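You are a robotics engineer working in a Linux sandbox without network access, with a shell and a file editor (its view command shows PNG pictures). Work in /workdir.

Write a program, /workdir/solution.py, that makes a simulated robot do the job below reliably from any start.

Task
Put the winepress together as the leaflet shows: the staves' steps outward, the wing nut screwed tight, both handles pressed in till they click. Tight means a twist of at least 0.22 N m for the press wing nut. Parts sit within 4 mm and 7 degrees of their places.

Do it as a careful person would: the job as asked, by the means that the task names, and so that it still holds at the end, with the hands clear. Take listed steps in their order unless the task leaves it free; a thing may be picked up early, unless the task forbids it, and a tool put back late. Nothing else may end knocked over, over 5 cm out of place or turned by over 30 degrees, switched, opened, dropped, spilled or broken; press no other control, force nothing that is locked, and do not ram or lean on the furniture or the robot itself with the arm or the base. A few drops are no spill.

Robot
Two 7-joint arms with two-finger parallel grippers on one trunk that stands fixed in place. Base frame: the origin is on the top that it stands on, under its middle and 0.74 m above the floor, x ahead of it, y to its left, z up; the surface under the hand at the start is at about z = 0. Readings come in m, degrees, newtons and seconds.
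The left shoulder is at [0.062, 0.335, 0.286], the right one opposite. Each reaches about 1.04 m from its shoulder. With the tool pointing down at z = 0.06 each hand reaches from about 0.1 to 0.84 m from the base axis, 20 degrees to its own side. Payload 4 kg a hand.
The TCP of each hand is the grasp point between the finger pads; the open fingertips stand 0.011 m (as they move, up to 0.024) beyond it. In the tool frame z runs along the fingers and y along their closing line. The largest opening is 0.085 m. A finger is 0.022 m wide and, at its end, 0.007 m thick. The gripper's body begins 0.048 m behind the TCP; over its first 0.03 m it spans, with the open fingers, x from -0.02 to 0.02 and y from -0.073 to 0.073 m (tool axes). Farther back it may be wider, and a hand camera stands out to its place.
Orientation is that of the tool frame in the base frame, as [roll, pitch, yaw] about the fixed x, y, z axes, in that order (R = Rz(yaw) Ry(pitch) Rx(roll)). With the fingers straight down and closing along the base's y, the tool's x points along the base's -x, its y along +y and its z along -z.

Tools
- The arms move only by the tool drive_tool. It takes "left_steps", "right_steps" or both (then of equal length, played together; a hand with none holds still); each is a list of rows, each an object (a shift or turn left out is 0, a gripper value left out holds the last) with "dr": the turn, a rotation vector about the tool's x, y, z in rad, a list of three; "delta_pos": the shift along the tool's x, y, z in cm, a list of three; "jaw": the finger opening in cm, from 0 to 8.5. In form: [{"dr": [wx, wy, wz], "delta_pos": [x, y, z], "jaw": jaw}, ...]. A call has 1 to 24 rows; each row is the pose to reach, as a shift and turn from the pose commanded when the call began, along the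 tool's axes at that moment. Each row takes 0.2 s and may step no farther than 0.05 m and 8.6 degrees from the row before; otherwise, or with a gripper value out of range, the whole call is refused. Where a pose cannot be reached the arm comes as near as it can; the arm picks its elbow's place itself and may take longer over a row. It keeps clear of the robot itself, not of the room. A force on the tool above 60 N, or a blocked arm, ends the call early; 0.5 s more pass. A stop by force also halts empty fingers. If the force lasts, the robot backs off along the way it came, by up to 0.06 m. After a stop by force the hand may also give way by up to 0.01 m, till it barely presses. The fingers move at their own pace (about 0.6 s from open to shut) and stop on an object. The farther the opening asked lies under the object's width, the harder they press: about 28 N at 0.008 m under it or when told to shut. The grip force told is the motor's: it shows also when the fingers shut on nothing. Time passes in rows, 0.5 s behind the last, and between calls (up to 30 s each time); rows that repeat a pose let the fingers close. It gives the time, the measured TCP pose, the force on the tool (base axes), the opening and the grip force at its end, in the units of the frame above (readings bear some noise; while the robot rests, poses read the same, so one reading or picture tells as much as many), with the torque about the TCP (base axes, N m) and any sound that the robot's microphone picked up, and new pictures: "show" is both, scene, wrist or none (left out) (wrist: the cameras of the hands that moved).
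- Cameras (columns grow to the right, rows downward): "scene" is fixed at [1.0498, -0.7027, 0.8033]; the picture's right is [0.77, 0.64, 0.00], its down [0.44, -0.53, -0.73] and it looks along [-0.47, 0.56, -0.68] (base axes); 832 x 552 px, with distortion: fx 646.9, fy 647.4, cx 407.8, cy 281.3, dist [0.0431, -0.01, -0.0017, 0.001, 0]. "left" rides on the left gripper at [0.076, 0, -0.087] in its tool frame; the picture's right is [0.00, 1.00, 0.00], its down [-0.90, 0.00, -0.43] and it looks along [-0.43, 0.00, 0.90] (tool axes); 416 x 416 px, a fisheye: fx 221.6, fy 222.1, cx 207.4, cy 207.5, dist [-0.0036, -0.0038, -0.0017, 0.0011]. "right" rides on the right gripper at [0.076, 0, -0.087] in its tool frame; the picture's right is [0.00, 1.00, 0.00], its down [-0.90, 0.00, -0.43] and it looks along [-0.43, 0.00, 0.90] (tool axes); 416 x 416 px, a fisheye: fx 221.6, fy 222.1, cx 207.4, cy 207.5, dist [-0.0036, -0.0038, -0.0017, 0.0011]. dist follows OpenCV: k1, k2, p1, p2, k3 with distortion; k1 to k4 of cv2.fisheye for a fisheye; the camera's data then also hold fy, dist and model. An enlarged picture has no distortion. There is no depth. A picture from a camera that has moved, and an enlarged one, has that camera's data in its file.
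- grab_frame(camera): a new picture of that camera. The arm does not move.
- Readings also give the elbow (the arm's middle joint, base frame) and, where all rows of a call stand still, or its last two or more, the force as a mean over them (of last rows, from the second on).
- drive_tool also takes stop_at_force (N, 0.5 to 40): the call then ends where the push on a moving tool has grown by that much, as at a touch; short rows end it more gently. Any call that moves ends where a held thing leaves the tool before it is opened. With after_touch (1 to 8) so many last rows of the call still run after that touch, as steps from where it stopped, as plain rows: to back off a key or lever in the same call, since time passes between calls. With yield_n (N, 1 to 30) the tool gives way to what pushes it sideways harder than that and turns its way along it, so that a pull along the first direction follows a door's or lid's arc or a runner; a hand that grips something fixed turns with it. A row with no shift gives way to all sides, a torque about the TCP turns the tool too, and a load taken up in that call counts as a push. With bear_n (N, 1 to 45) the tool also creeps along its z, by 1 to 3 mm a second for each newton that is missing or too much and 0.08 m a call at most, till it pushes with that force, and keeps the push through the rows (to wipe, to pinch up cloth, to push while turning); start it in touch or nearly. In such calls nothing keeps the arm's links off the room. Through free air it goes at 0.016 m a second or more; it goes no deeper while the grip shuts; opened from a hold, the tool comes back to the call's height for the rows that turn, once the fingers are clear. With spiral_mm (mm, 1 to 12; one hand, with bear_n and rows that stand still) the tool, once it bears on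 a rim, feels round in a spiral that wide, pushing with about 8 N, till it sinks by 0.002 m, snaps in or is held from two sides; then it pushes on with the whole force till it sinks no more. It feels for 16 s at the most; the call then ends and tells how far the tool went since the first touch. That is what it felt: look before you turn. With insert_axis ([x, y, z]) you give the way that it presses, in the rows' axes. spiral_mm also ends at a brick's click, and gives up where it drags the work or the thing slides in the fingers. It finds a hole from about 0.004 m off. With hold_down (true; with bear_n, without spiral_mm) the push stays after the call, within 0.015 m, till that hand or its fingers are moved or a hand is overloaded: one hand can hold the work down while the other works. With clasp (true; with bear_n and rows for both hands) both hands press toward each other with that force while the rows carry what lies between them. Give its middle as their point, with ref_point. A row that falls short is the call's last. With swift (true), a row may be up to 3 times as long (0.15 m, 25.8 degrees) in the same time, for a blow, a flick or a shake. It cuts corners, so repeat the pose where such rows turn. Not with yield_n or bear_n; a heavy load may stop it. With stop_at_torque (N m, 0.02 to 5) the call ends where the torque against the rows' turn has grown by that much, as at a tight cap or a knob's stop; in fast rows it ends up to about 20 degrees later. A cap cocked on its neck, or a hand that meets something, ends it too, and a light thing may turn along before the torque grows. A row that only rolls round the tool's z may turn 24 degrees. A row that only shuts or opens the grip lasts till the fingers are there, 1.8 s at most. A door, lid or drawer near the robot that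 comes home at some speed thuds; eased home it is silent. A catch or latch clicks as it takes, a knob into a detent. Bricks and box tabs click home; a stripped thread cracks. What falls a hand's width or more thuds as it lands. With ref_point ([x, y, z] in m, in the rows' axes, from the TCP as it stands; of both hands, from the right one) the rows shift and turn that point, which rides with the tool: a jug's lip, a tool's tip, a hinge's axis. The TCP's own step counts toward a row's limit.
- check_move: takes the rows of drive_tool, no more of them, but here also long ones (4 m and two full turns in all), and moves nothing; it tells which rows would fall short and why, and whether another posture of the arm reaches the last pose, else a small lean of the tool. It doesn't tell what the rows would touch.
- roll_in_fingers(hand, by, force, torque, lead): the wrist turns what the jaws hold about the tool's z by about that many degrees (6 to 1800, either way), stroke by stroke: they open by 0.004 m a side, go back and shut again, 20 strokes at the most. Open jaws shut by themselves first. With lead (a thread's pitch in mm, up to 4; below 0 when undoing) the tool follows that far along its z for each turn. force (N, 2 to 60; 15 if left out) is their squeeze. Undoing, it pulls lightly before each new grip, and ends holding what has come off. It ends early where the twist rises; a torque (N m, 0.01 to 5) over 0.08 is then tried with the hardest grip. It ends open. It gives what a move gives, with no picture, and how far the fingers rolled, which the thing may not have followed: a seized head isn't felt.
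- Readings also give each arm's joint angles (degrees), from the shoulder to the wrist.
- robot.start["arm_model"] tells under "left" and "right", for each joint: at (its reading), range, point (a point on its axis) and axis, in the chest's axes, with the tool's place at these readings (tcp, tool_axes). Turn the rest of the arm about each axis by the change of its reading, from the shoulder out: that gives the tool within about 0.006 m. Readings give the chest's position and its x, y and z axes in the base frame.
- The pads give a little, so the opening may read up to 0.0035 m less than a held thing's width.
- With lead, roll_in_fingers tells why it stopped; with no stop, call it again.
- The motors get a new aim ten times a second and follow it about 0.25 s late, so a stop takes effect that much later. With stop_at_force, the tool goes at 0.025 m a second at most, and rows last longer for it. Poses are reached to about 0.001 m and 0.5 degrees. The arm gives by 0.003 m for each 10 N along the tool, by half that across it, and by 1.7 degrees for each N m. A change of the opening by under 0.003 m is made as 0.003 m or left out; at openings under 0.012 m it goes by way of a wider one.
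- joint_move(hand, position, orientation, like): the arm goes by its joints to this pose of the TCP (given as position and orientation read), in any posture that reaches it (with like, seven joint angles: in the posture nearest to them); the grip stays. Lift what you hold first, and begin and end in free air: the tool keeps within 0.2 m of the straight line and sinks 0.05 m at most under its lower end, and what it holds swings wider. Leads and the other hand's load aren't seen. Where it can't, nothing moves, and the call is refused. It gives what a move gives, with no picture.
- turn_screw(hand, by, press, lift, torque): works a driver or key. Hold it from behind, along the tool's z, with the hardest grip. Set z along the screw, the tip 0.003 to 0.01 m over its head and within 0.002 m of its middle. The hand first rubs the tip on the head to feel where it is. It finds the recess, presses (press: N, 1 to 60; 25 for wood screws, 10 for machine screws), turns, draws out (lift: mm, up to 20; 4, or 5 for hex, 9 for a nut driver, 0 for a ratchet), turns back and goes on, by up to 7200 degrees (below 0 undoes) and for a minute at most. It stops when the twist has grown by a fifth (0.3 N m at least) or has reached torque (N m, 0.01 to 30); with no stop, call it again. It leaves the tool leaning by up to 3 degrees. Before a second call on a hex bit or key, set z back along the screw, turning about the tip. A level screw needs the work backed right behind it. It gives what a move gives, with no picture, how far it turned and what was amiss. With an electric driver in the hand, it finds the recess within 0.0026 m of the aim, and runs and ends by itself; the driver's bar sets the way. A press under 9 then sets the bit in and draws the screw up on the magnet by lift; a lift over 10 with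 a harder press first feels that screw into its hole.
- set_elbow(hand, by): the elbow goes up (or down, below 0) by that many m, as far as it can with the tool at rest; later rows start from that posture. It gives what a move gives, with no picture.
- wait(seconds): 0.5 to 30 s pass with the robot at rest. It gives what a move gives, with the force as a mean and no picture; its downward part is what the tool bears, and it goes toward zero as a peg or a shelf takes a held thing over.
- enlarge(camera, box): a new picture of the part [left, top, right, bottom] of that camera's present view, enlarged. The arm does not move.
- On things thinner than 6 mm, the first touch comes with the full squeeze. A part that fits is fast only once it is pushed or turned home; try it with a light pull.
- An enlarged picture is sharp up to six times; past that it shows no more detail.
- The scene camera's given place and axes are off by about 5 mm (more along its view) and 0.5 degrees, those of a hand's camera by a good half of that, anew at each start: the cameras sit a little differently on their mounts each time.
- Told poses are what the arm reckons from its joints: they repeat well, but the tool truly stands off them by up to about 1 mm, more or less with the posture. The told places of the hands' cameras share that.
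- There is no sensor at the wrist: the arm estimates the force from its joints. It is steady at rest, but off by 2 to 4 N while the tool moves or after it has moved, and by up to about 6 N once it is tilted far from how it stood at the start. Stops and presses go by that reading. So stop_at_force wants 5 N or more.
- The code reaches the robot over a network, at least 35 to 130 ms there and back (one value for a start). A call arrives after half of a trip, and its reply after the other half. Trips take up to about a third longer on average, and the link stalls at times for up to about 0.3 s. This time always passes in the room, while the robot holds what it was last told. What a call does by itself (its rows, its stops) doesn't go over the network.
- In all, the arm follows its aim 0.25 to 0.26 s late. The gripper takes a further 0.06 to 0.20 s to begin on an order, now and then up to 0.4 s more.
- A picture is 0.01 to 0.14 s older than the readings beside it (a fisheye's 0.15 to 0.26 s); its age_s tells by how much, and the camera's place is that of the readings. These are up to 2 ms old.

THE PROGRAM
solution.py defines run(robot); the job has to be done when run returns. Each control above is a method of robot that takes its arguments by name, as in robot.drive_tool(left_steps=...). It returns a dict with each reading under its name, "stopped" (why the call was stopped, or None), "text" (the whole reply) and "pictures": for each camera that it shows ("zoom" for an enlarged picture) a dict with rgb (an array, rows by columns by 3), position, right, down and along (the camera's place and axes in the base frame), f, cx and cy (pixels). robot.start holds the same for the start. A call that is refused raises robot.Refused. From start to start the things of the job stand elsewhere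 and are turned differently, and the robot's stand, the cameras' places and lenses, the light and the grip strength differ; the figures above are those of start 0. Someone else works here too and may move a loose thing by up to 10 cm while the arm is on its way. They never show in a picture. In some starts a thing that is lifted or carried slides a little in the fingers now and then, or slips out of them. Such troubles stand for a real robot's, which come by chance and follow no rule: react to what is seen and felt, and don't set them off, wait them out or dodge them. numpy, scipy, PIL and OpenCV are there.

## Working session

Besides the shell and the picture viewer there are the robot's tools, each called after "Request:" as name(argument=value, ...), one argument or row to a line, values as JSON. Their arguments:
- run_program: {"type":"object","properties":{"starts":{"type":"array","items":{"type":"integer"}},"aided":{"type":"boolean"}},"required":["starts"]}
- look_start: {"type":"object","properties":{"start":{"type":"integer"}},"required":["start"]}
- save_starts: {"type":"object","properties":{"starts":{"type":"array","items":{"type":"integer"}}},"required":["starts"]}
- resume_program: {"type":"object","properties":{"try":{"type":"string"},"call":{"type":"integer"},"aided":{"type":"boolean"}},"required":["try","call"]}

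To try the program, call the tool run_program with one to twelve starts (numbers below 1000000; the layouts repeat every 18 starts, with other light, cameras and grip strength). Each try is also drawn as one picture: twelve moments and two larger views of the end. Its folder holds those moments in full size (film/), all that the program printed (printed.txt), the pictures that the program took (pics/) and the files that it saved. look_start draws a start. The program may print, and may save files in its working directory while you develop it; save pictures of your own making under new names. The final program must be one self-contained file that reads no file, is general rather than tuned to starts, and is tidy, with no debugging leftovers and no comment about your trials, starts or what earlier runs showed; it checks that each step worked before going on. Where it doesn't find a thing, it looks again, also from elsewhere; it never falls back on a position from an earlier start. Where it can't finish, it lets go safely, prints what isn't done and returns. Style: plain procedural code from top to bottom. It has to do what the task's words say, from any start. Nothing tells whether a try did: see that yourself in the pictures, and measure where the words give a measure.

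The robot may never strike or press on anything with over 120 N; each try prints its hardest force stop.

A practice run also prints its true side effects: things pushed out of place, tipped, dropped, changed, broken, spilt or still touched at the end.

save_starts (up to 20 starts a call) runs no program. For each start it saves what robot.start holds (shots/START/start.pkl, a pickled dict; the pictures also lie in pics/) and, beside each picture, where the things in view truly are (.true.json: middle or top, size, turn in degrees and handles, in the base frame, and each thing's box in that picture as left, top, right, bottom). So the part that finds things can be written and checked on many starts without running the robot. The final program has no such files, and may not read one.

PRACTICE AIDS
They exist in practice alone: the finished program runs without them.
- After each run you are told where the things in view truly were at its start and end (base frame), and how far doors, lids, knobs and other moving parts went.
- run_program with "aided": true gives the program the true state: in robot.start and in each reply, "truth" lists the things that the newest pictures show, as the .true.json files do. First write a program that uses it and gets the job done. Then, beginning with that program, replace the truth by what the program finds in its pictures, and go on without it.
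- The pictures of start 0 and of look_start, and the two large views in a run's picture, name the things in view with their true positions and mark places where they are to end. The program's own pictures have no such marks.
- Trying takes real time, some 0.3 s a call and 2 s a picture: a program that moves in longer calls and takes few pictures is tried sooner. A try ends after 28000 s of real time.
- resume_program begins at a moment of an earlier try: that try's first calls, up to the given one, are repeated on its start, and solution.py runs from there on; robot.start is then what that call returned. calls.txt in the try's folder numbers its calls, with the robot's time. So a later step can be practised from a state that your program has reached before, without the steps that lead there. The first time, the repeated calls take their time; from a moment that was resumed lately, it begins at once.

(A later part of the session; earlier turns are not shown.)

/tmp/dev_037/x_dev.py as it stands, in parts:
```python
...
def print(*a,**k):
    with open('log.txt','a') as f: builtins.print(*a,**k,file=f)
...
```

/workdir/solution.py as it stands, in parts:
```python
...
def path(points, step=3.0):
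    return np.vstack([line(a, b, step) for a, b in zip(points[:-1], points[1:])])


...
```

Request:
run_program(
  starts=[46,47,48,49,68,69,52,53,54,55],
)

```text
start 46: the program ran to its end; ended at 1225 s after 864 calls; force stops 0; side effects: none; picture: runs/037_start46/film.png
truly, at the start (base frame, m): winepress stand middle [0.58, -0.033, 0.088], turned -179.0 degrees; oak stave middle [0.635, -0.417, 0.058], turned 0.0 degrees; oak stave middle [0.635, -0.361, 0.058], turned 0.0 degrees; oak stave middle [0.635, -0.305, 0.058], turned 0.0 degrees; oak stave middle [0.635, -0.249, 0.058], turned 0.0 degrees; oak stave middle [0.635, -0.193, 0.058], turned 0.0 degrees; oak stave middle [0.565, -0.417, 0.058], turned 0.0 degrees; oak stave middle [0.565, -0.361, 0.058], turned 0.0 degrees; oak stave middle [0.565, -0.305, 0.058], turned 0.0 degrees; oak stave middle [0.565, -0.249, 0.058], turned 0.0 degrees; oak stave middle [0.565, -0.193, 0.058], turned 0.0 degrees; press plate middle [0.407, -0.378, 0.031], turned 23.0 degrees; press block middle [0.465, -0.285, 0.021], turned 90.0 degrees; press block middle [0.422, -0.157, 0.019], turned 158.0 degrees; thrust collar middle [0.374, -0.277, 0.013], turned -88.0 degrees; wide hoop middle [0.6, 0.232, 0.015], turned -94.0 degrees
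truly, at the end (base frame, m): winepress stand middle [0.58, -0.033, 0.088], turned -180.0 degrees; oak stave middle [0.535, -0.075, 0.086], turned -143.0 degrees; oak stave middle [0.525, -0.043, 0.086], turned -180.0 degrees; oak stave middle [0.535, -0.01, 0.086], turned 145.0 degrees; oak stave middle [0.563, 0.011, 0.086], turned 109.0 degrees; oak stave middle [0.597, 0.011, 0.086], turned 72.0 degrees; oak stave middle [0.625, -0.009, 0.086], turned 37.0 degrees; oak stave middle [0.564, -0.095, 0.086], turned -107.0 degrees; oak stave middle [0.598, -0.094, 0.086], turned -71.0 degrees; oak stave middle [0.625, -0.074, 0.086], turned -36.0 degrees; oak stave middle [0.636, -0.041, 0.086], turned 2.0 degrees; press plate middle [0.58, -0.042, 0.077], turned 46.0 degrees; press block middle [0.58, -0.042, 0.111], turned 89.0 degrees; press block middle [0.581, -0.042, 0.136], turned 180.0 degrees; thrust collar middle [0.58, -0.042, 0.153], turned -135.0 degrees; wide hoop middle [0.58, -0.042, 0.083], turned 0.0 degrees
Trying again: the fingers missed the thrust collar.

start 47: the program ran to its end; ended at 1226 s after 805 calls; force stops 0; side effects: none; picture: runs/037_start47/film.png
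truly, at the start (base frame, m): winepress stand middle [0.513, -0.011, 0.088], turned 9.0 degrees; oak stave middle [0.635, -0.417, 0.058], turned 0.0 degrees; oak stave middle [0.635, -0.361, 0.058], turned 0.0 degrees; oak stave middle [0.635, -0.305, 0.058], turned 0.0 degrees; oak stave middle [0.635, -0.249, 0.058], turned 0.0 degrees; oak stave middle [0.635, -0.193, 0.058], turned 0.0 degrees; oak stave middle [0.565, -0.417, 0.058], turned 0.0 degrees; oak stave middle [0.565, -0.361, 0.058], turned 0.0 degrees; oak stave middle [0.565, -0.305, 0.058], turned 0.0 degrees; oak stave middle [0.565, -0.249, 0.058], turned 0.0 degrees; oak stave middle [0.565, -0.193, 0.058], turned 0.0 degrees; press plate middle [0.425, -0.387, 0.031], turned 90.0 degrees; press block middle [0.517, -0.312, 0.021], turned 15.0 degrees; press block middle [0.465, -0.207, 0.021], turned 90.0 degrees; thrust collar middle [0.387, -0.294, 0.013], turned 125.0 degrees; wide hoop middle [0.615, 0.254, 0.015], turned 176.0 degrees
truly, at the end (base frame, m): winepress stand middle [0.513, -0.01, 0.088], turned 9.0 degrees; oak stave middle [0.472, -0.041, 0.086], turned -135.0 degrees; oak stave middle [0.457, -0.01, 0.086], turned -170.0 degrees; oak stave middle [0.462, 0.024, 0.086], turned 153.0 degrees; oak stave middle [0.487, 0.048, 0.086], turned 117.0 degrees; oak stave middle [0.521, 0.053, 0.086], turned 80.0 degrees; oak stave middle [0.551, 0.037, 0.086], turned 46.0 degrees; oak stave middle [0.503, -0.057, 0.086], turned -99.0 degrees; oak stave middle [0.537, -0.052, 0.086], turned -63.0 degrees; oak stave middle [0.561, -0.027, 0.086], turned -27.0 degrees; oak stave middle [0.567, 0.007, 0.086], turned 10.0 degrees; press plate middle [0.512, -0.002, 0.077],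 turned 132.0 degrees; press block middle [0.512, -0.002, 0.136], turned 10.0 degrees; press block middle [0.512, -0.002, 0.111], turned 99.0 degrees; thrust collar middle [0.512, -0.002, 0.153], turned -120.0 degrees; wide hoop middle [0.512, -0.003, 0.083], turned -172.0 degrees
Trying again: the stave slipped out of the fingers.
Trying again: the press plate slipped out of the fingers.

start 48: the program ran to its end; ended at 1345 s after 871 calls; force stops 0; side effects: none; picture: runs/037_start48/film.png
truly, at the start (base frame, m): winepress stand middle [0.552, 0.03, 0.088], turned -5.0 degrees; oak stave middle [0.685, -0.367, 0.058], turned 0.0 degrees; oak stave middle [0.685, -0.311, 0.058], turned 0.0 degrees; oak stave middle [0.685, -0.255, 0.058], turned 0.0 degrees; oak stave middle [0.685, -0.199, 0.058], turned 0.0 degrees; oak stave middle [0.685, -0.143, 0.058], turned 0.0 degrees; oak stave middle [0.615, -0.367, 0.058], turned 0.0 degrees; oak stave middle [0.615, -0.311, 0.058], turned 0.0 degrees; oak stave middle [0.615, -0.255, 0.058], turned 0.0 degrees; oak stave middle [0.615, -0.199, 0.058], turned 0.0 degrees; oak stave middle [0.615, -0.143, 0.058], turned 0.0 degrees; press plate middle [0.475, -0.357, 0.031], turned -4.0 degrees; press block middle [0.53, -0.223, 0.021], turned 56.0 degrees; press block middle [0.524, -0.136, 0.021], turned 135.0 degrees; thrust collar middle [0.438, -0.249, 0.013], turned -172.0 degrees; wide hoop middle [0.66, 0.242, 0.015], turned 179.0 degrees
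truly, at the end (base frame, m): winepress stand middle [0.551, 0.03, 0.088], turned -5.0 degrees; oak stave middle [0.505, 0.01, 0.086], turned -149.0 degrees; oak stave middle [0.497, 0.043, 0.086], turned 176.0 degrees; oak stave middle [0.51, 0.075, 0.086], turned 140.0 degrees; oak stave middle [0.54, 0.093, 0.086], turned 104.0 degrees; oak stave middle [0.608, 0.034, 0.086], turned -5.0 degrees; oak stave middle [0.531, -0.012, 0.086], turned -112.0 degrees; oak stave middle [0.565, -0.015, 0.086], turned -77.0 degrees; oak stave middle [0.594, 0.003, 0.086], turned -41.0 degrees; oak stave middle [0.574, 0.09, 0.086], turned 67.0 degrees; oak stave middle [0.6, 0.068, 0.086], turned 32.0 degrees; press plate middle [0.552, 0.039, 0.077], turned 50.0 degrees; press block middle [0.553, 0.039, 0.136], turned -5.0 degrees; press block middle [0.553, 0.039, 0.111], turned 175.0 degrees; thrust collar middle [0.552, 0.039, 0.153], turned -106.0 degrees; wide hoop middle [0.552, 0.039, 0.083], turned 176.0 degrees
Trying again: the stave slipped out of the fingers.
Trying again: the stave is not where it was seen.

start 49: the program ran to its end; ended at 1066 s after 785 calls; force stops 0; side effects: none; picture: runs/037_start49/film.png
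truly, at the start (base frame, m): winepress stand middle [0.609, -0.052, 0.088], turned 82.0 degrees; oak stave middle [0.685, -0.467, 0.058], turned 0.0 degrees; oak stave middle [0.685, -0.411, 0.058], turned 0.0 degrees; oak stave middle [0.685, -0.355, 0.058], turned 0.0 degrees; oak stave middle [0.685, -0.299, 0.058], turned 0.0 degrees; oak stave middle [0.685, -0.243, 0.058], turned 0.0 degrees; oak stave middle [0.615, -0.467, 0.058], turned 0.0 degrees; oak stave middle [0.615, -0.411, 0.058], turned 0.0 degrees; oak stave middle [0.615, -0.355, 0.058], turned 0.0 degrees; oak stave middle [0.615, -0.299, 0.058], turned 0.0 degrees; oak stave middle [0.615, -0.243, 0.058], turned 0.0 degrees; press plate middle [0.482, -0.464, 0.031], turned -92.0 degrees; press block middle [0.497, -0.351, 0.021], turned -171.0 degrees; press block middle [0.515, -0.257, 0.021], turned 90.0 degrees; thrust collar middle [0.418, -0.344, 0.013], turned 67.0 degrees; wide hoop middle [0.67, 0.232, 0.015], turned 132.0 degrees
truly, at the end (base frame, m): winepress stand middle [0.609, -0.052, 0.088], turned 82.0 degrees; oak stave middle [0.562, -0.091, 0.086], turned -133.0 degrees; oak stave middle [0.546, -0.06, 0.086], turned -169.0 degrees; oak stave middle [0.551, -0.026, 0.086], turned 153.0 degrees; oak stave middle [0.575, -0.002, 0.086], turned 118.0 degrees; oak stave middle [0.656, -0.042, 0.086], turned 11.0 degrees; oak stave middle [0.64, -0.011, 0.086], turned 45.0 degrees; oak stave middle [0.593, -0.106, 0.086], turned -99.0 degrees; oak stave middle [0.627, -0.1, 0.086], turned -62.0 degrees; oak stave middle [0.651, -0.075, 0.086], turned -26.0 degrees; oak stave middle [0.609, 0.004, 0.086], turned 82.0 degrees; press plate middle [0.601, -0.05, 0.077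], turned -39.0 degrees; press block middle [0.601, -0.05, 0.136], turned 172.0 degrees; press block middle [0.602, -0.051, 0.111], turned 82.0 degrees; thrust collar middle [0.601, -0.05, 0.153], turned 71.0 degrees; wide hoop middle [0.6, -0.051, 0.083], turned 81.0 degrees
Trying again: the fingers missed the wing nut.

start 68: the program ran to its end; ended at 1100 s after 781 calls; force stops 0; side effects: none; picture: runs/037_start68/film.png
truly, at the start (base frame, m): winepress stand middle [0.495, 0.045, 0.088], turned 84.0 degrees; oak stave middle [0.685, -0.367, 0.058], turned 0.0 degrees; oak stave middle [0.685, -0.311, 0.058], turned 0.0 degrees; oak stave middle [0.685, -0.255, 0.058], turned 0.0 degrees; oak stave middle [0.685, -0.199, 0.058], turned 0.0 degrees; oak stave middle [0.685, -0.143, 0.058], turned 0.0 degrees; oak stave middle [0.615, -0.367, 0.058], turned 0.0 degrees; oak stave middle [0.615, -0.311, 0.058], turned 0.0 degrees; oak stave middle [0.615, -0.255, 0.058], turned 0.0 degrees; oak stave middle [0.615, -0.199, 0.058], turned 0.0 degrees; oak stave middle [0.615, -0.143, 0.058], turned 0.0 degrees; press plate middle [0.465, -0.335, 0.031], turned 144.0 degrees; press block middle [0.525, -0.212, 0.021], turned 123.0 degrees; press block middle [0.513, -0.12, 0.021], turned -98.0 degrees; thrust collar middle [0.367, -0.241, 0.005], turned -177.0 degrees; wide hoop middle [0.651, 0.244, 0.015], turned 3.0 degrees
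truly, at the end (base frame, m): winepress stand middle [0.495, 0.044, 0.088], turned 84.0 degrees; oak stave middle [0.449, 0.004, 0.086], turned -132.0 degrees; oak stave middle [0.432, 0.034, 0.086], turned -167.0 degrees; oak stave middle [0.481, -0.01, 0.086], turned -96.0 degrees; oak stave middle [0.514, -0.002, 0.086], turned -60.0 degrees; oak stave middle [0.537, 0.023, 0.086], turned -23.0 degrees; oak stave middle [0.523, 0.087, 0.086], turned 47.0 degrees; oak stave middle [0.436, 0.068, 0.086], turned 156.0 degrees; oak stave middle [0.458, 0.093, 0.086], turned 121.0 degrees; oak stave middle [0.492, 0.101, 0.086], turned 84.0 degrees; oak stave middle [0.54, 0.057, 0.086], turned 13.0 degrees; press plate middle [0.487, 0.045, 0.077], turned -160.0 degrees; press block middle [0.486, 0.045, 0.111], turned 85.0 degrees; press block middle [0.487, 0.046, 0.136], turned -6.0 degrees; thrust collar middle [0.486, 0.045, 0.153], turned -145.0 degrees; wide hoop middle [0.486, 0.046, 0.083], turned -96.0 degrees

start 69: the program ran to its end; ended at 1112 s after 777 calls; force stops 0; side effects: none; picture: runs/037_start69/film.png
truly, at the start (base frame, m): winepress stand middle [0.503, -0.034, 0.088], turned 1.0 degrees; oak stave middle [0.635, -0.417, 0.058], turned 0.0 degrees; oak stave middle [0.635, -0.361, 0.058], turned 0.0 degrees; oak stave middle [0.635, -0.305, 0.058], turned 0.0 degrees; oak stave middle [0.635, -0.249, 0.058], turned 0.0 degrees; oak stave middle [0.635, -0.193, 0.058], turned 0.0 degrees; oak stave middle [0.565, -0.417, 0.058], turned 0.0 degrees; oak stave middle [0.565, -0.361, 0.058], turned 0.0 degrees; oak stave middle [0.565, -0.305, 0.058], turned 0.0 degrees; oak stave middle [0.565, -0.249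, 0.058], turned 0.0 degrees; oak stave middle [0.565, -0.193, 0.058], turned 0.0 degrees; press plate middle [0.408, -0.417, 0.031], turned -105.0 degrees; press block middle [0.447, -0.28, 0.021], turned 106.0 degrees; press block middle [0.468, -0.189, 0.021], turned -145.0 degrees; thrust collar middle [0.371, -0.299, 0.013], turned -117.0 degrees; wide hoop middle [0.595, 0.22, 0.015], turned 90.0 degrees
truly, at the end (base frame, m): winepress stand middle [0.503, -0.034, 0.088], turned 1.0 degrees; oak stave middle [0.459, -0.059, 0.086], turned -143.0 degrees; oak stave middle [0.448, -0.027, 0.086], turned 179.0 degrees; oak stave middle [0.458, 0.006, 0.086], turned 144.0 degrees; oak stave middle [0.485, 0.027, 0.086], turned 109.0 degrees; oak stave middle [0.52, 0.028, 0.086], turned 73.0 degrees; oak stave middle [0.548, 0.008, 0.086], turned 37.0 degrees; oak stave middle [0.487, -0.079, 0.086], turned -106.0 degrees; oak stave middle [0.521, -0.078, 0.086], turned -71.0 degrees; oak stave middle [0.549, -0.058, 0.086], turned -35.0 degrees; oak stave middle [0.559, -0.025, 0.086], turned 1.0 degrees; press plate middle [0.503, -0.025, 0.077], turned -86.0 degrees; press block middle [0.504, -0.025, 0.136], turned 89.0 degrees; press block middle [0.503, -0.025, 0.111], turned 179.0 degrees; thrust collar middle [0.503, -0.025, 0.153], turned -44.0 degrees; wide hoop middle [0.504, -0.026, 0.083], turned -178.0 degrees

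start 52: the program ran to its end; ended at 1047 s after 748 calls; force stops 0; side effects: none; picture: runs/037_start52/film.png
truly, at the start (base frame, m): winepress stand middle [0.516, 0.078, 0.088], turned -118.0 degrees; oak stave middle [0.635, -0.317, 0.058], turned 0.0 degrees; oak stave middle [0.635, -0.261, 0.058], turned 0.0 degrees; oak stave middle [0.635, -0.205, 0.058], turned 0.0 degrees; oak stave middle [0.635, -0.149, 0.058], turned 0.0 degrees; oak stave middle [0.635, -0.093, 0.058], turned 0.0 degrees; oak stave middle [0.565, -0.317, 0.058], turned 0.0 degrees; oak stave middle [0.565, -0.261, 0.058], turned 0.0 degrees; oak stave middle [0.565, -0.205, 0.058], turned 0.0 degrees; oak stave middle [0.565, -0.149, 0.058], turned 0.0 degrees; oak stave middle [0.565, -0.093, 0.058], turned 0.0 degrees; press plate middle [0.408, -0.282, 0.031], turned -41.0 degrees; press block middle [0.465, -0.185, 0.021], turned 90.0 degrees; press block middle [0.451, -0.09, 0.021], turned -178.0 degrees; thrust collar middle [0.366, -0.103, 0.013], turned 54.0 degrees; wide hoop middle [0.595, 0.32, 0.015], turned 90.0 degrees
truly, at the end (base frame, m): winepress stand middle [0.516, 0.078, 0.088], turned -118.0 degrees; oak stave middle [0.475, 0.049, 0.086], turned -153.0 degrees; oak stave middle [0.469, 0.084, 0.086], turned 171.0 degrees; oak stave middle [0.485, 0.114, 0.086], turned 135.0 degrees; oak stave middle [0.516, 0.129, 0.086], turned 99.0 degrees; oak stave middle [0.579, 0.065, 0.086], turned -10.0 degrees; oak stave middle [0.498, 0.025, 0.086], turned -117.0 degrees; oak stave middle [0.532, 0.019, 0.086], turned -82.0 degrees; oak stave middle [0.563, 0.034, 0.086], turned -46.0 degrees; oak stave middle [0.574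, 0.099, 0.086], turned 27.0 degrees; oak stave middle [0.55, 0.123, 0.086], turned 62.0 degrees; press plate middle [0.524, 0.074, 0.077], turned -7.0 degrees; press block middle [0.524, 0.074, 0.136], turned 152.0 degrees; press block middle [0.524, 0.074, 0.111], turned -118.0 degrees; thrust collar middle [0.524, 0.074, 0.153], turned -23.0 degrees; wide hoop middle [0.524, 0.074, 0.083], turned 62.0 degrees

start 53: the program ran to its end; ended at 1066 s after 779 calls; force stops 0; side effects: none; picture: runs/037_start53/film.png
truly, at the start (base frame, m): winepress stand middle [0.559, 0.026, 0.088], turned -157.0 degrees; oak stave middle [0.635, -0.367, 0.058], turned 0.0 degrees; oak stave middle [0.635, -0.311, 0.058], turned 0.0 degrees; oak stave middle [0.635, -0.255, 0.058], turned 0.0 degrees; oak stave middle [0.635, -0.199, 0.058], turned 0.0 degrees; oak stave middle [0.635, -0.143, 0.058], turned 0.0 degrees; oak stave middle [0.565, -0.367, 0.058], turned 0.0 degrees; oak stave middle [0.565, -0.311, 0.058], turned 0.0 degrees; oak stave middle [0.565, -0.255, 0.058], turned 0.0 degrees; oak stave middle [0.565, -0.199, 0.058], turned 0.0 degrees; oak stave middle [0.565, -0.143, 0.058], turned 0.0 degrees; press plate middle [0.437, -0.358, 0.031], turned -140.0 degrees; press block middle [0.439, -0.244, 0.021], turned 82.0 degrees; press block middle [0.465, -0.157, 0.021], turned 90.0 degrees; thrust collar middle [0.31, -0.224, 0.005], turned 104.0 degrees; wide hoop middle [0.595, 0.27, 0.015], turned 90.0 degrees
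truly, at the end (base frame, m): winepress stand middle [0.559, 0.026, 0.088], turned -157.0 degrees; oak stave middle [0.511, -0.003, 0.086], turned -157.0 degrees; oak stave middle [0.508, 0.03, 0.086], turned 167.0 degrees; oak stave middle [0.526, 0.059, 0.086], turned 131.0 degrees; oak stave middle [0.557, 0.073, 0.086], turned 95.0 degrees; oak stave middle [0.591, 0.065, 0.086], turned 60.0 degrees; oak stave middle [0.533, -0.03, 0.086], turned -121.0 degrees; oak stave middle [0.566, -0.037, 0.086], turned -86.0 degrees; oak stave middle [0.598, -0.024, 0.086], turned -50.0 degrees; oak stave middle [0.616, 0.006, 0.086], turned -13.0 degrees; oak stave middle [0.613, 0.04, 0.086], turned 23.0 degrees; press plate middle [0.562, 0.018, 0.077], turned -119.0 degrees; press block middle [0.563, 0.018, 0.136], turned 112.0 degrees; press block middle [0.562, 0.018, 0.111], turned 112.0 degrees; thrust collar middle [0.562, 0.019, 0.153], turned 89.0 degrees; wide hoop middle [0.562, 0.018, 0.083], turned -158.0 degrees
Trying again: the stave slipped out of the fingers.

start 54: the program ran to its end; ended at 1205 s after 793 calls; force stops 0; side effects: none; picture: runs/037_start54/film.png
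truly, at the start (base frame, m): winepress stand middle [0.525, -0.076, 0.088], turned -119.0 degrees; oak stave middle [0.685, -0.467, 0.058], turned 0.0 degrees; oak stave middle [0.685, -0.411, 0.058], turned 0.0 degrees; oak stave middle [0.685, -0.355, 0.058], turned 0.0 degrees; oak stave middle [0.685, -0.299, 0.058], turned 0.0 degrees; oak stave middle [0.685, -0.243, 0.058], turned 0.0 degrees; oak stave middle [0.615, -0.467, 0.058], turned 0.0 degrees; oak stave middle [0.615, -0.411, 0.058], turned 0.0 degrees; oak stave middle [0.615, -0.355, 0.058], turned 0.0 degrees; oak stave middle [0.615, -0.299, 0.058], turned 0.0 degrees; oak stave middle [0.615, -0.243, 0.058], turned 0.0 degrees; press plate middle [0.459, -0.47, 0.031], turned -175.0 degrees; press block middle [0.487, -0.382, 0.021], turned 106.0 degrees; press block middle [0.515, -0.257, 0.021], turned 90.0 degrees; thrust collar middle [0.417, -0.289, 0.013], turned 126.0 degrees; wide hoop middle [0.651, 0.173, 0.015], turned 87.0 degrees
truly, at the end (base frame, m): winepress stand middle [0.525, -0.076, 0.088], turned -119.0 degrees; oak stave middle [0.482, -0.103, 0.086], turned -155.0 degrees; oak stave middle [0.505, -0.128, 0.086], turned -119.0 degrees; oak stave middle [0.494, -0.039, 0.086], turned 132.0 degrees; oak stave middle [0.526, -0.025, 0.086], turned 97.0 degrees; oak stave middle [0.56, -0.032, 0.086], turned 60.0 degrees; oak stave middle [0.478, -0.069, 0.086], turned 169.0 degrees; oak stave middle [0.538, -0.135, 0.086], turned -84.0 degrees; oak stave middle [0.57, -0.121, 0.086], turned -47.0 degrees; oak stave middle [0.586, -0.091, 0.086], turned -11.0 degrees; oak stave middle [0.583, -0.057, 0.086], turned 25.0 degrees; press plate middle [0.532, -0.08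, 0.077], turned -139.0 degrees; press block middle [0.532, -0.08, 0.136], turned 149.0 degrees; press block middle [0.532, -0.081, 0.111], turned 61.0 degrees; thrust collar middle [0.532, -0.08, 0.153], turned 109.0 degrees; wide hoop middle [0.533, -0.08, 0.083], turned 61.0 degrees

start 55: the program ran to its end; ended at 1098 s after 787 calls; force stops 0; side effects: none; picture: runs/037_start55/film.png
truly, at the start (base frame, m): winepress stand middle [0.5, -0.012, 0.088], turned -89.0 degrees; oak stave middle [0.685, -0.417, 0.058], turned 0.0 degrees; oak stave middle [0.685, -0.361, 0.058], turned 0.0 degrees; oak stave middle [0.685, -0.305, 0.058], turned 0.0 degrees; oak stave middle [0.685, -0.249, 0.058], turned 0.0 degrees; oak stave middle [0.685, -0.193, 0.058], turned 0.0 degrees; oak stave middle [0.615, -0.417, 0.058], turned 0.0 degrees; oak stave middle [0.615, -0.361, 0.058], turned 0.0 degrees; oak stave middle [0.615, -0.305, 0.058], turned 0.0 degrees; oak stave middle [0.615, -0.249, 0.058], turned 0.0 degrees; oak stave middle [0.615, -0.193, 0.058], turned 0.0 degrees; press plate middle [0.475, -0.387, 0.031], turned 90.0 degrees; press block middle [0.525, -0.258, 0.021], turned -92.0 degrees; press block middle [0.476, -0.151, 0.018], turned 116.0 degrees; thrust collar middle [0.456, -0.278, 0.013], turned 126.0 degrees; wide hoop middle [0.659, 0.244, 0.015], turned 5.0 degrees
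truly, at the end (base frame, m): winepress stand middle [0.5, -0.012, 0.088], turned -89.0 degrees; oak stave middle [0.456, -0.03, 0.086], turned -160.0 degrees; oak stave middle [0.477, -0.057, 0.086], turned -124.0 degrees; oak stave middle [0.509, -0.067, 0.086], turned -89.0 degrees; oak stave middle [0.507, 0.044, 0.086], turned 92.0 degrees; oak stave middle [0.54, 0.034, 0.086], turned 56.0 degrees; oak stave middle [0.455, 0.005, 0.086], turned 164.0 degrees; oak stave middle [0.475, 0.033, 0.086], turned 128.0 degrees; oak stave middle [0.542, -0.056, 0.086], turned -53.0 degrees; oak stave middle [0.561, -0.027, 0.086], turned -17.0 degrees; oak stave middle [0.561, 0.007, 0.086], turned 21.0 degrees; press plate middle [0.508, -0.012, 0.077], turned 110.0 degrees; press block middle [0.508, -0.012, 0.111], turned -89.0 degrees; press block middle [0.509, -0.011, 0.136], turned -178.0 degrees; thrust collar middle [0.509, -0.011, 0.153], turned 115.0 degrees; wide hoop middle [0.508, -0.012, 0.083], turned -90.0 degrees
```

```bash
cd /workdir/runs; ls 037_start46 037_start46/film; ls 037_start46/pics | tail -8; tail -25 037_start46/calls.txt | cut -c1-260; python3 -c "
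from PIL import Image
print(Image.open('037_start46/film.png').size)"
```

```text
037_start46:
calls.txt
film
film.png
pics
printed.txt
solution.py

037_start46/film:
00_0s.png
01_40s.png
02_89s.png
03_132s.png
04_189s.png
05_299s.png
06_410s.png
07_640s.png
08_751s.png
09_881s.png
10_1099s.png
11_1225s.png
900_zoom.json
900_zoom.png
920_zoom.json
920_zoom.png
921_zoom.json
921_zoom.png
922_zoom.json
922_zoom.png
840 1197.9 s drive_tool
841 1199.6 s drive_tool
842 1199.7 s enlarge
843 1199.8 s enlarge
844 1201.0 s drive_tool
845 1203.2 s drive_tool
846 1204.2 s drive_tool
847 1205.2 s drive_tool
848 1206.4 s drive_tool
849 1207.6 s drive_tool
850 1208.8 s drive_tool
851 1210.0 s drive_tool
852 1211.2 s drive_tool
853 1212.5 s drive_tool
854 1213.7 s drive_tool
855 1214.8 s drive_tool
856 1216.0 s drive_tool
857 1217.3 s drive_tool
858 1218.7 s drive_tool
859 1220.3 s drive_tool
860 1223.5 s drive_tool
861 1224.5 s drive_tool
862 1224.5 s enlarge
863 1224.7 s enlarge
864 1224.8 s enlarge
(1280, 1000)
```

View /workdir/runs/037_start46/film.png

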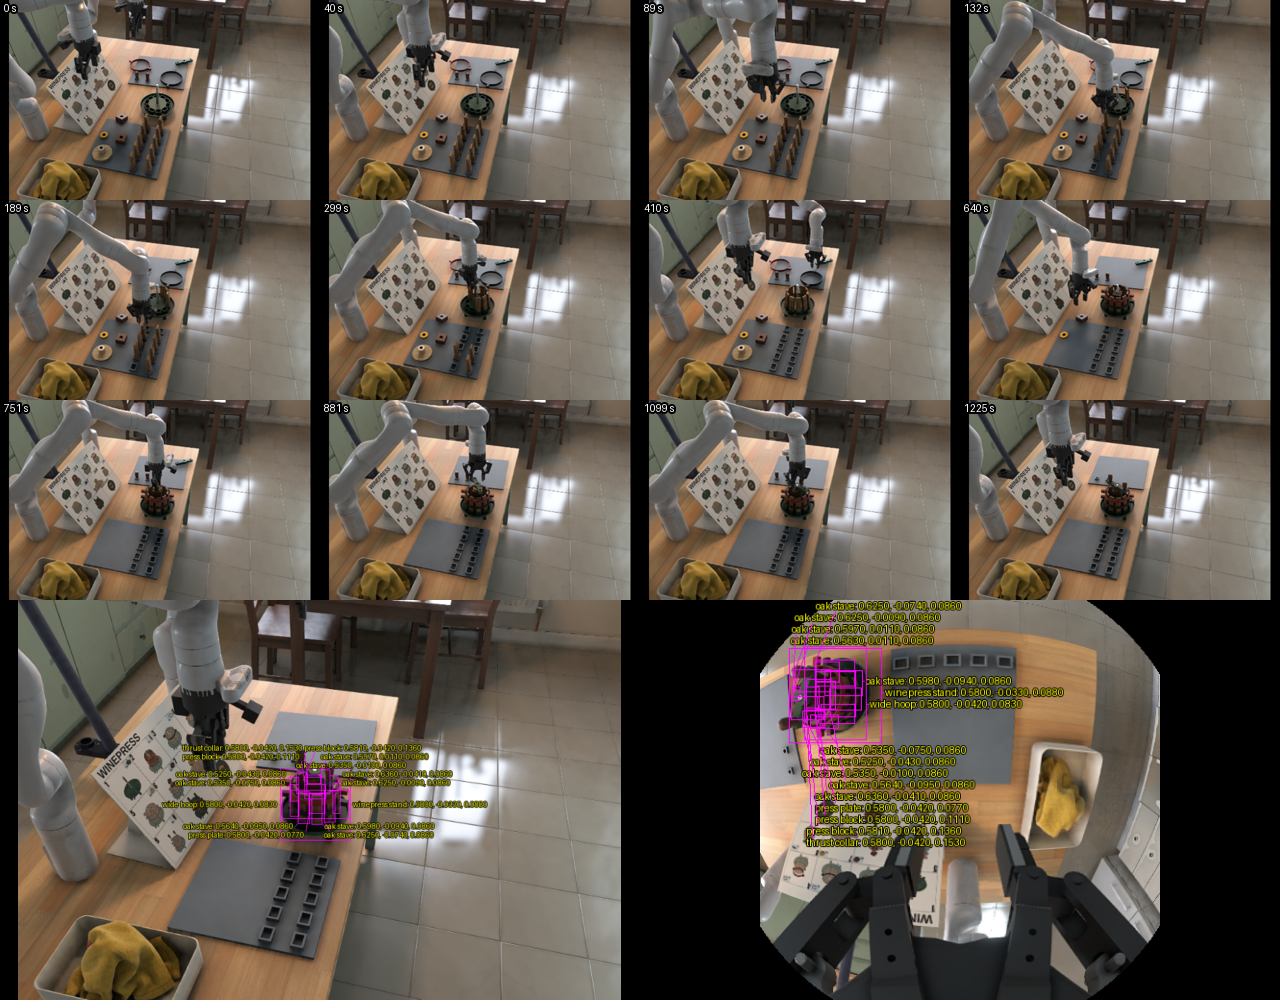

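```bash
cd /workdir/runs; python3 - <<'EOF'
import cv2,glob,numpy as np,re,os
S=[46,47,48,49,68,69,52,53,54,55]; ims=[]
for s in S:
    f=sorted(glob.glob(f'037_start{s}/pics/*.png'),key=lambda p:int(os.path.basename(p).split('_')[0]))[-1]
    im=cv2.imread(f); print(s,f,im.shape); im=cv2.resize(im,(500,500),interpolation=cv2.INTER_CUBIC); im=np.clip(255*(im/255.)**.7,0,255).astype('u1')
    cv2.putText(im,str(s),(8,30),0,1,(0,255,255),2); ims.append(im)
ims+= [np.zeros_like(ims[0])]*2
cv2.imwrite('/workdir/pics/end_a.png',np.vstack([np.hstack(ims[0:3]),np.hstack(ims[3:6])]))
cv2.imwrite('/workdir/pics/end_b.png',np.vstack([np.hstack(ims[6:8]),np.hstack(ims[8:10])]))
EOF
for s in 46 47 48 49 68 69 52 53 54 55; do echo "$s: waits $(grep -c ' wait' 037_start$s/calls.txt) elbow $(grep -c set_elbow 037_start$s/calls.txt); $(cat 037_start$s/printed.txt | tr '\n' ' ')"; cmp 037_start$s/solution.py ../solution.py; done
```

```text
46 037_start46/pics/922_zoom.png (550, 832, 3)
47 037_start47/pics/862_zoom.png (550, 832, 3)
48 037_start48/pics/928_zoom.png (550, 832, 3)
49 037_start49/pics/840_zoom.png (550, 832, 3)
68 037_start68/pics/837_zoom.png (550, 832, 3)
69 037_start69/pics/834_zoom.png (550, 832, 3)
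52 037_start52/pics/804_zoom.png (550, 832, 3)
53 037_start53/pics/834_zoom.png (550, 832, 3)
54 037_start54/pics/850_zoom.png (550, 832, 3)
55 037_start55/pics/843_zoom.png (550, 832, 3)
46: waits 2 elbow 0; Trying again: the fingers missed the thrust collar. 
47: waits 1 elbow 0; Trying again: the stave slipped out of the fingers. Trying again: the press plate slipped out of the fingers. 
48: waits 2 elbow 1; Trying again: the stave slipped out of the fingers. Trying again: the stave is not where it was seen. 
49: waits 1 elbow 0; Trying again: the fingers missed the wing nut. 
68: waits 10 elbow 0; 
69: waits 6 elbow 1; 
52: waits 1 elbow 0; 
53: waits 1 elbow 0; Trying again: the stave slipped out of the fingers. 
54: waits 3 elbow 1; 
55: waits 2 elbow 0; 
```

View /workdir/pics/end_a.png

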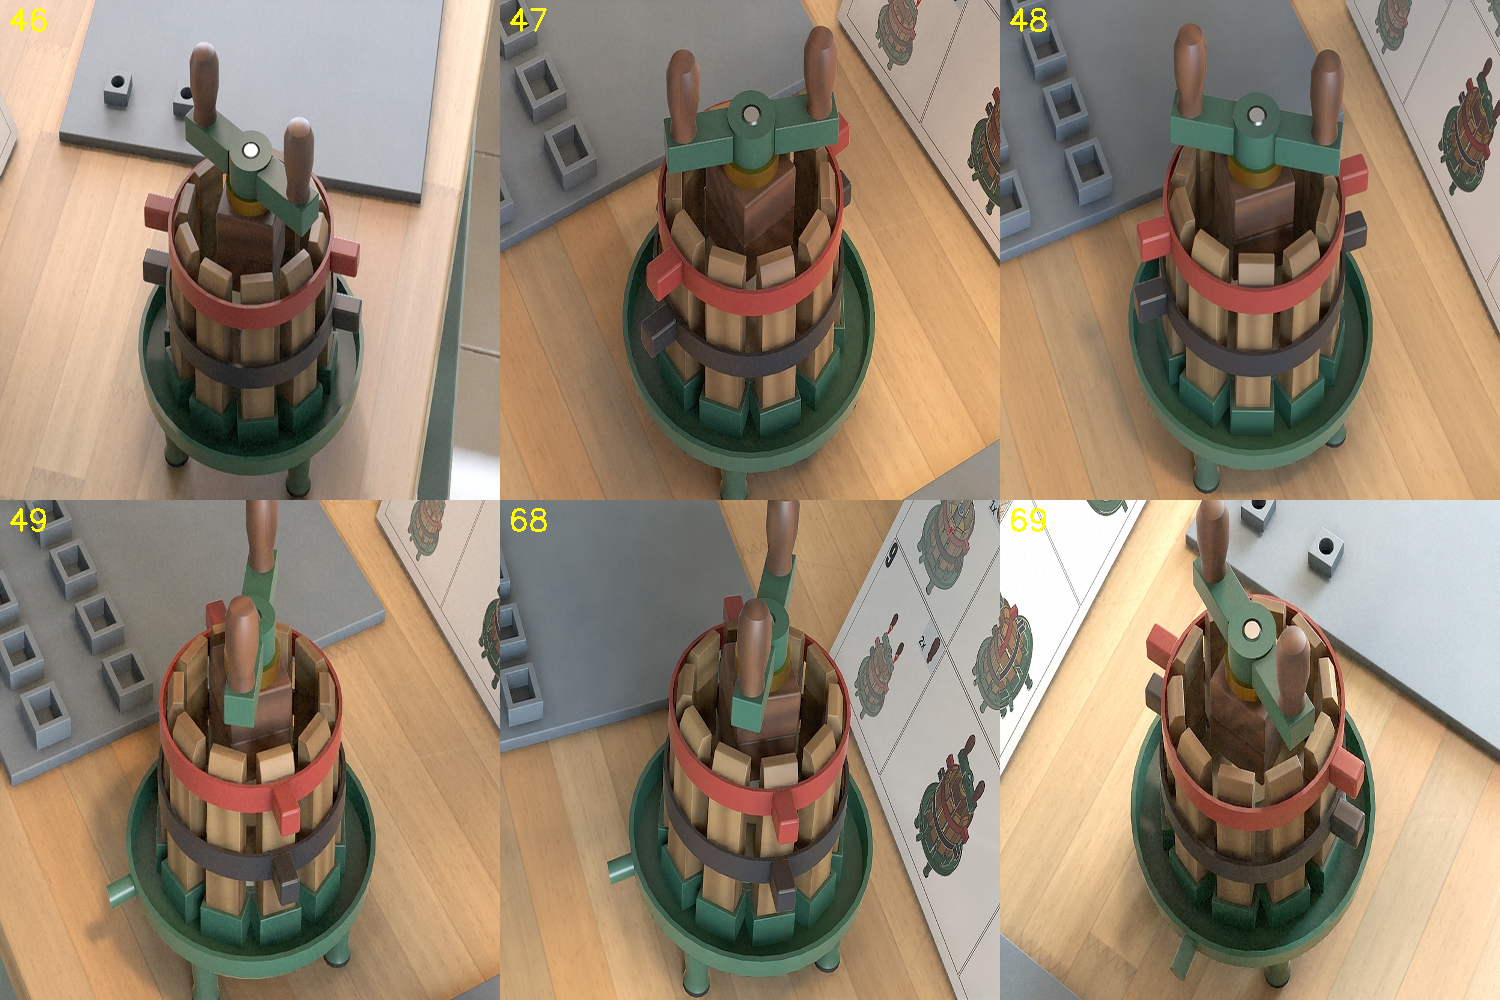

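View /workdir/pics/end_b.png

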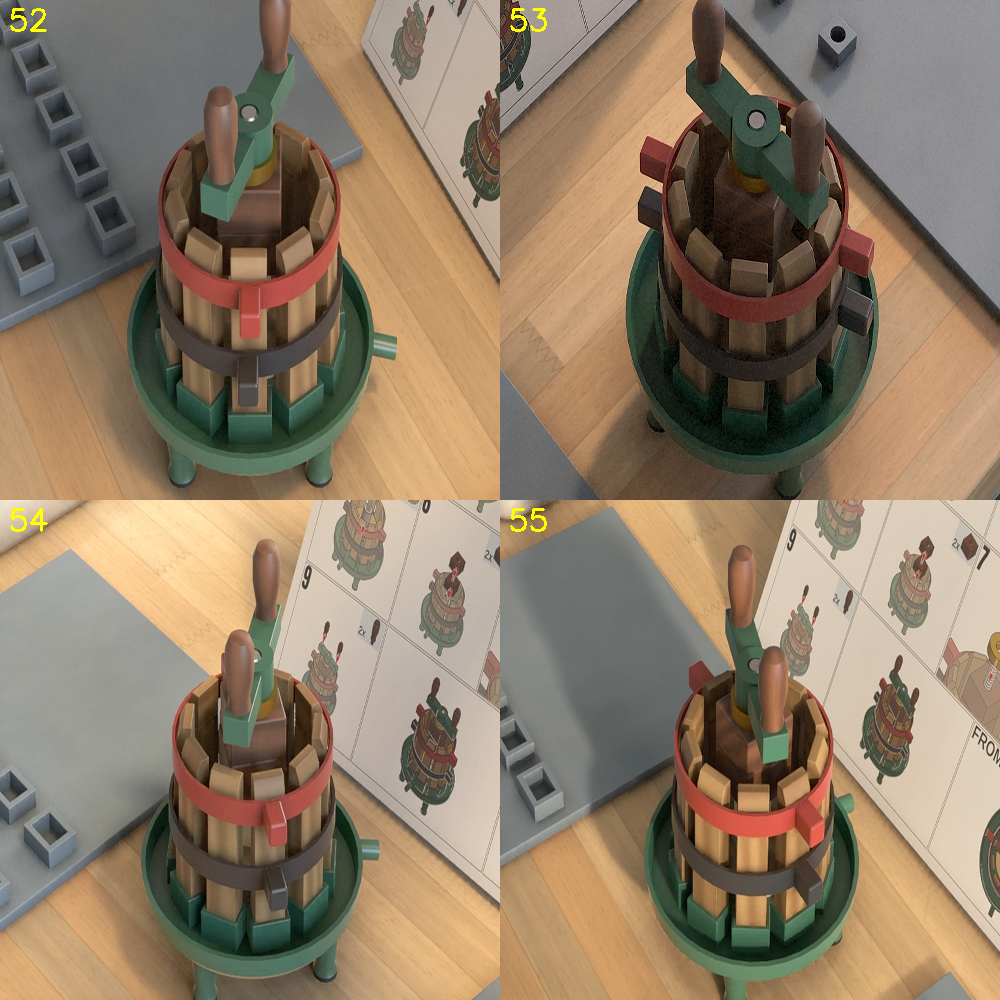

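```bash
cd /workdir/runs; for s in 68 69 54 52; do echo "## $s"; grep -n " wait" 037_start$s/calls.txt | cut -d: -f2 | tr '\n' ';'; echo; done; n=$(grep " wait" 037_start68/calls.txt | head -1 | cut -d' ' -f1); sed -n "$((n-22)),$((n+45))p" 037_start68/calls.txt | tr '\n' ';'; echo; grep -h -B14 -A2 "tighten True" 03[0-3]_start*/log.txt | tail -60 | cut -c1-200
```

```text
## 68
660 938.3 s wait;662 940.6 s wait;667 946.6 s wait;671 951.2 s wait;673 953.5 s wait;675 955.8 s wait;677 958.1 s wait;679 960.5 s wait;683 967.0 s wait;685 969.3 s wait;
## 69
659 931.3 s wait;661 933.7 s wait;663 936.0 s wait;671 948.8 s wait;673 951.2 s wait;675 953.5 s wait;
## 54
667 979.3 s wait;670 987.5 s wait;672 989.9 s wait;
## 52
653 933.8 s wait;
638 899.1 s drive_tool;639 904.5 s drive_tool;640 905.5 s drive_tool;641 906.5 s drive_tool;642 906.6 s enlarge;643 906.7 s enlarge;644 912.5 s drive_tool;645 913.5 s drive_tool;646 914.5 s drive_tool;647 916.3 s drive_tool;648 917.8 s drive_tool;649 921.0 s drive_tool;650 922.2 s drive_tool;651 923.4 s drive_tool;652 924.6 s drive_tool;653 925.8 s drive_tool;654 927.0 s drive_tool;655 928.2 s drive_tool;656 929.5 s drive_tool;657 934.8 s drive_tool;658 936.0 s drive_tool;659 937.2 s drive_tool;660 938.3 s wait;661 939.5 s drive_tool;662 940.6 s wait;663 941.8 s drive_tool;664 943.1 s drive_tool;665 944.3 s drive_tool;666 945.5 s drive_tool;667 946.6 s wait;668 947.7 s drive_tool;669 948.9 s drive_tool;670 950.1 s drive_tool;671 951.2 s wait;672 952.4 s drive_tool;673 953.5 s wait;674 954.7 s drive_tool;675 955.8 s wait;676 957.0 s drive_tool;677 958.1 s wait;678 959.4 s drive_tool;679 960.5 s wait;680 961.7 s drive_tool;681 964.6 s drive_tool;682 965.9 s drive_tool;683 967.0 s wait;684 968.2 s drive_tool;685 969.3 s wait;686 970.3 s drive_tool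;687 971.3 s drive_tool;688 971.4 s enlarge;689 971.5 s enlarge;690 976.1 s drive_tool;691 977.7 s drive_tool;692 977.8 s enlarge;693 980.7 s drive_tool;694 981.7 s drive_tool;695 984.3 s drive_tool;696 985.5 s drive_tool;697 987.2 s drive_tool;698 987.2 s enlarge;699 987.4 s enlarge;700 989.0 s drive_tool;701 991.5 s drive_tool;702 993.0 s drive_tool;703 995.5 s drive_tool;704 996.5 s drive_tool;705 996.5 s enlarge;
      [1549s #885 5723r] turn_nut r [588.5 -25.1 184.4] F [-1.4 -0.6  3.3] Tz 0.05 o 0.0318 stopped in row 3 (right hand): the torque grew ; 
      [1560s #893 5815r] turn_nut r [588.5 -25.3 184.2] F [-1.1 -1.   3.2] Tz 0.25 o 0.0314 stopped in row 5 (right hand): the torque grew ; 
      [1575s #901 5924r] turn_nut r [588.5 -25.1 184. ] F [-0.9 -1.7  4.3] Tz 0.21 o 0.0318 stopped in row 20 (right hand): the torque grew ; 
  tighten True 0.8
  nut [1580s #907 5946r] [  0.02   0.14 158.24] slip 0.4 stand [589.17 -24.48] 117.9 nut=0.83/314 stand=0.85/2659
  nut [1587s #913 5962r] [ -0.37   0.33 157.84] slip 0.3 stand [589.32 -24.68] 117.9 nut=0.75/496 stand=0.73/4735
--
  nut [1245s #679 5909r] [ -0.05   0.15 168.63] slip -0.1 stand [553.87 -25.51] -152.4 nut=0.98/356 stand=0.83/3039
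  nut [1262s #689 5970r] [ -0.1    0.12 167.58] slip 0.4 stand [554.01 -25.54] -152.4 nut=0.98/356 stand=0.82/3019
  nut [1279s #699 6029r] [ -0.07   0.08 166.73] slip -0.1 stand [554.1  -25.61] -152.4 nut=0.98/365 stand=0.83/3035
  nut [1296s #709 6090r] [ -0.08   0.15 165.82] slip -0.3 stand [553.9  -25.49] -152.4 nut=0.98/358 stand=0.82/3018
  nut [1313s #719 6161r] [ -0.04   0.   164.95] slip 0.3 stand [553.83 -25.85] -152.4 nut=0.97/365 stand=0.83/3022
  nut [1330s #729 6221r] [ -0.07   0.04 164.07] slip 0.0 stand [553.96 -25.53] -152.4 nut=0.97/358 stand=0.83/3016
  nut [1346s #739 6282r] [ -0.08   0.02 163.14] slip -0.1 stand [553.86 -25.82] -152.4 nut=0.98/358 stand=0.83/3016
  nut [1364s #749 6342r] [ -0.06   0.06 162.34] slip -0.1 stand [554.08 -25.94] -152.4 nut=0.98/367 stand=0.83/2999
  nut [1381s #759 6406r] [ -0.09   0.04 161.38] slip 0.1 stand [553.93 -25.77] -152.4 nut=0.98/359 stand=0.83/2985
  nut [1398s #769 6475r] [ -0.09  -0.02 160.57] slip -0.2 stand [553.89 -25.6 ] -152.4 nut=0.98/361 stand=0.83/2990
  nut [1414s #779 6540r] [ -0.14  -0.06 159.64] slip -0.2 stand [553.9  -25.45] -152.4 nut=0.97/366 stand=0.83/2983
  tighten False -0.03
  nut [1470s #797 6883r] [ -0.1   -0.07 158.79] slip 0.7 stand [553.94 -25.72] -152.4 nut=0.97/368 stand=0.85/2991
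      [1509s #813 7073r] turn_nut l [554.1 -25.8 184.6] F [-0.3  1.6  1.1] Tz -0.03 o 0.0321 stopped in row 14 (left hand): the torque grew ; 
  tighten True 0.72
  nut [1514s #820 7101r] [  0.12  -0.01 158.8 ] slip 0.4 stand [554.29 -25.32] -152.4 nut=0.97/391 stand=0.85/2902
== 17 handle [1514s #820 7101r]
--
  nut [1292s #714 4381r] [  0.1    0.06 166.55] slip -0.2 stand [485.19  45.82] 84.2 nut=0.93/348 stand=0.81/2949
  nut [1311s #724 4434r] [  0.1    0.12 165.67] slip -0.1 stand [485.22  45.78] 84.2 nut=0.94/346 stand=0.81/2934
  nut [1330s #734 4484r] [  0.1    0.07 164.76] slip -0.1 stand [484.92  45.85] 84.2 nut=0.94/347 stand=0.82/2939
  nut [1349s #744 4538r] [  0.1    0.11 163.89] slip 0.1 stand [484.97  45.64] 84.1 nut=0.95/348 stand=0.81/2938
  nut [1368s #754 4596r] [  0.11   0.1  162.97] slip -0.1 stand [485.09  45.79] 84.1 nut=0.95/346 stand=0.81/2931
  nut [1387s #764 4653r] [  0.06   0.04 162.03] slip 0.1 stand [485.07  45.73] 84.2 nut=0.95/349 stand=0.81/2938
  nut [1407s #774 4714r] [  0.13   0.14 161.23] slip -0.2 stand [485.18  45.9 ] 84.2 nut=0.94/346 stand=0.81/2930
  nut [1428s #784 4775r] [  0.15   0.07 160.36] slip 0.1 stand [485.12  45.91] 84.1 nut=0.95/346 stand=0.82/2925
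  nut [1448s #794 4837r] [  0.09   0.07 159.35] slip 0.2 stand [485.08  45.95] 84.2 nut=0.96/345 stand=0.81/2920
  tighten False -0.12
  nut [1511s #812 5163r] [  0.1    0.17 158.59] slip 1.4 stand [485.    45.93] 84.1 nut=0.95/348 stand=0.83/2936
      [1531s #818 5228r] turn_nut l [486.4  46.2 185.4] F [2.4 1.9 0.9] Tz -0.1 o 0.0321 stopped in row 16 (left hand): the torque grew ; 
      [1545s #826 5313r] turn_nut l [486.6  46.3 185.3] F [-0.3  1.8  1.8] Tz -0.28 o 0.0313 stopped in row 14 (left hand): the torque grew ; 
      [1560s #834 5428r] turn_nut l [486.4  45.5 185. ] F [-1.3  0.7  1.3] Tz -0.13 o 0.0321 stopped in row 17 (left hand): the torque grew ; 
  tighten True 0.57
  nut [1568s #843 5487r] [  0.27   0.   158.36] slip 1.2 stand [485.31  45.99] 84.1 nut=0.97/390 stand=0.84/2972
== 17 handle [1568s #843 5487r]
--
  nut [1159s #675 4166r] [ -0.03   0.11 167.6 ] slip -0.1 stand [508.99 -12.13] -88.9 nut=0.95/348 stand=0.84/3026
  nut [1178s #685 4236r] [ -0.07   0.22 166.67] slip -0.1 stand [509.06 -12.23] -88.9 nut=0.94/346 stand=0.84/3042
  nut [1198s #695 4300r] [ -0.07   0.15 165.73] slip -0.1 stand [508.89 -12.03] -88.9 nut=0.92/348 stand=0.84/3029
  nut [1218s #705 4360r] [ -0.06   0.14 164.85] slip -0.4 stand [508.89 -12.26] -88.9 nut=0.94/344 stand=0.84/3046
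  nut [1237s #715 4415r] [ -0.02   0.18 163.98] slip -0.3 stand [508.93 -12.16] -88.9 nut=0.94/348 stand=0.83/3041
  nut [1256s #725 4473r] [ -0.04   0.16 163.  ] slip -0.0 stand [508.73 -12.08] -88.9 nut=0.94/348 stand=0.83/3035
  nut [1276s #735 4531r] [ -0.     0.14 162.2 ] slip 0.1 stand [508.96 -11.96] -88.9 nut=0.95/348 stand=0.83/3040
  nut [1296s #745 4590r] [  0.02   0.08 161.33] slip -0.3 stand [509.01 -12.08] -88.9 nut=0.93/348 stand=0.84/3046
  nut [1315s #755 4658r] [  0.05   0.08 160.48] slip 0.1 stand [508.92 -12.22] -88.9 nut=0.95/348 stand=0.84/3044
  nut [1336s #765 4733r] [  0.01   0.11 159.52] slip -0.0 stand [508.98 -12.03] -88.9 nut=0.94/348 stand=0.84/3043
  tighten False 0.1
  nut [1400s #783 5121r] [ -0.06   0.1  158.64] slip 0.7 stand [508.89 -12.18] -88.9 nut=0.95/326 stand=0.84/3075
      [1421s #789 5197r] turn_nut l [508.1 -12.1 184.8] F [-1.8  0.8  1. ] Tz -0.01 o 0.032 stopped in row 16 (left hand): the torque grew ; 
      [1449s #805 5398r] turn_nut l [508.4 -11.8 184.3] F [-0.6  0.5  0.8] Tz -0.02 o 0.032 stopped in row 5 (left hand): the torque grew ; 
  tighten True 0.6
  nut [1462s #817 5507r] [  0.36   0.11 158.74] slip 1.1 stand [509.   -12.41] -89.0 nut=0.97/378 stand=0.85/3029
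== 17 handle [1462s #817 5507r]
```

```bash
cd /workdir; cmp solution.py /tmp/final_037.py && cat > solution.py <<'EOF'
import numpy as np
def run(robot):
    s = robot.start
    hand = min(('left', 'right'), key=lambda h: s[h + '_position'][2])
    def say(tag, r):
        print(tag, r[hand + '_torque'], 'yaw', r[hand + '_orientation'][2], 'z', r[hand + '_position'][2], 'o', r[hand + '_opening'])
    def rows(**k):
        return robot.drive_tool(**{hand + '_steps': [k] * 3})
    say('held', s)
    say('held later', robot.wait(seconds=2))
    rows(jaw=4.4)
    say('open', robot.wait(seconds=1))
    for _ in range(2):
        say('open, turned', rows(dr=[0, 0, float(np.radians(0.8))]))
    rows(dr=[0, 0, -float(np.radians(3))])
    rows(jaw=0)
    say('gripped', robot.wait(seconds=1))
    for _ in range(8):
        rows(dr=[0, 0, float(np.radians(0.8))])
        say('turned', robot.wait(seconds=0.5))
    rows(jaw=4.4)
    say('open', robot.wait(seconds=1))
EOF
```

```text
(no output)
```

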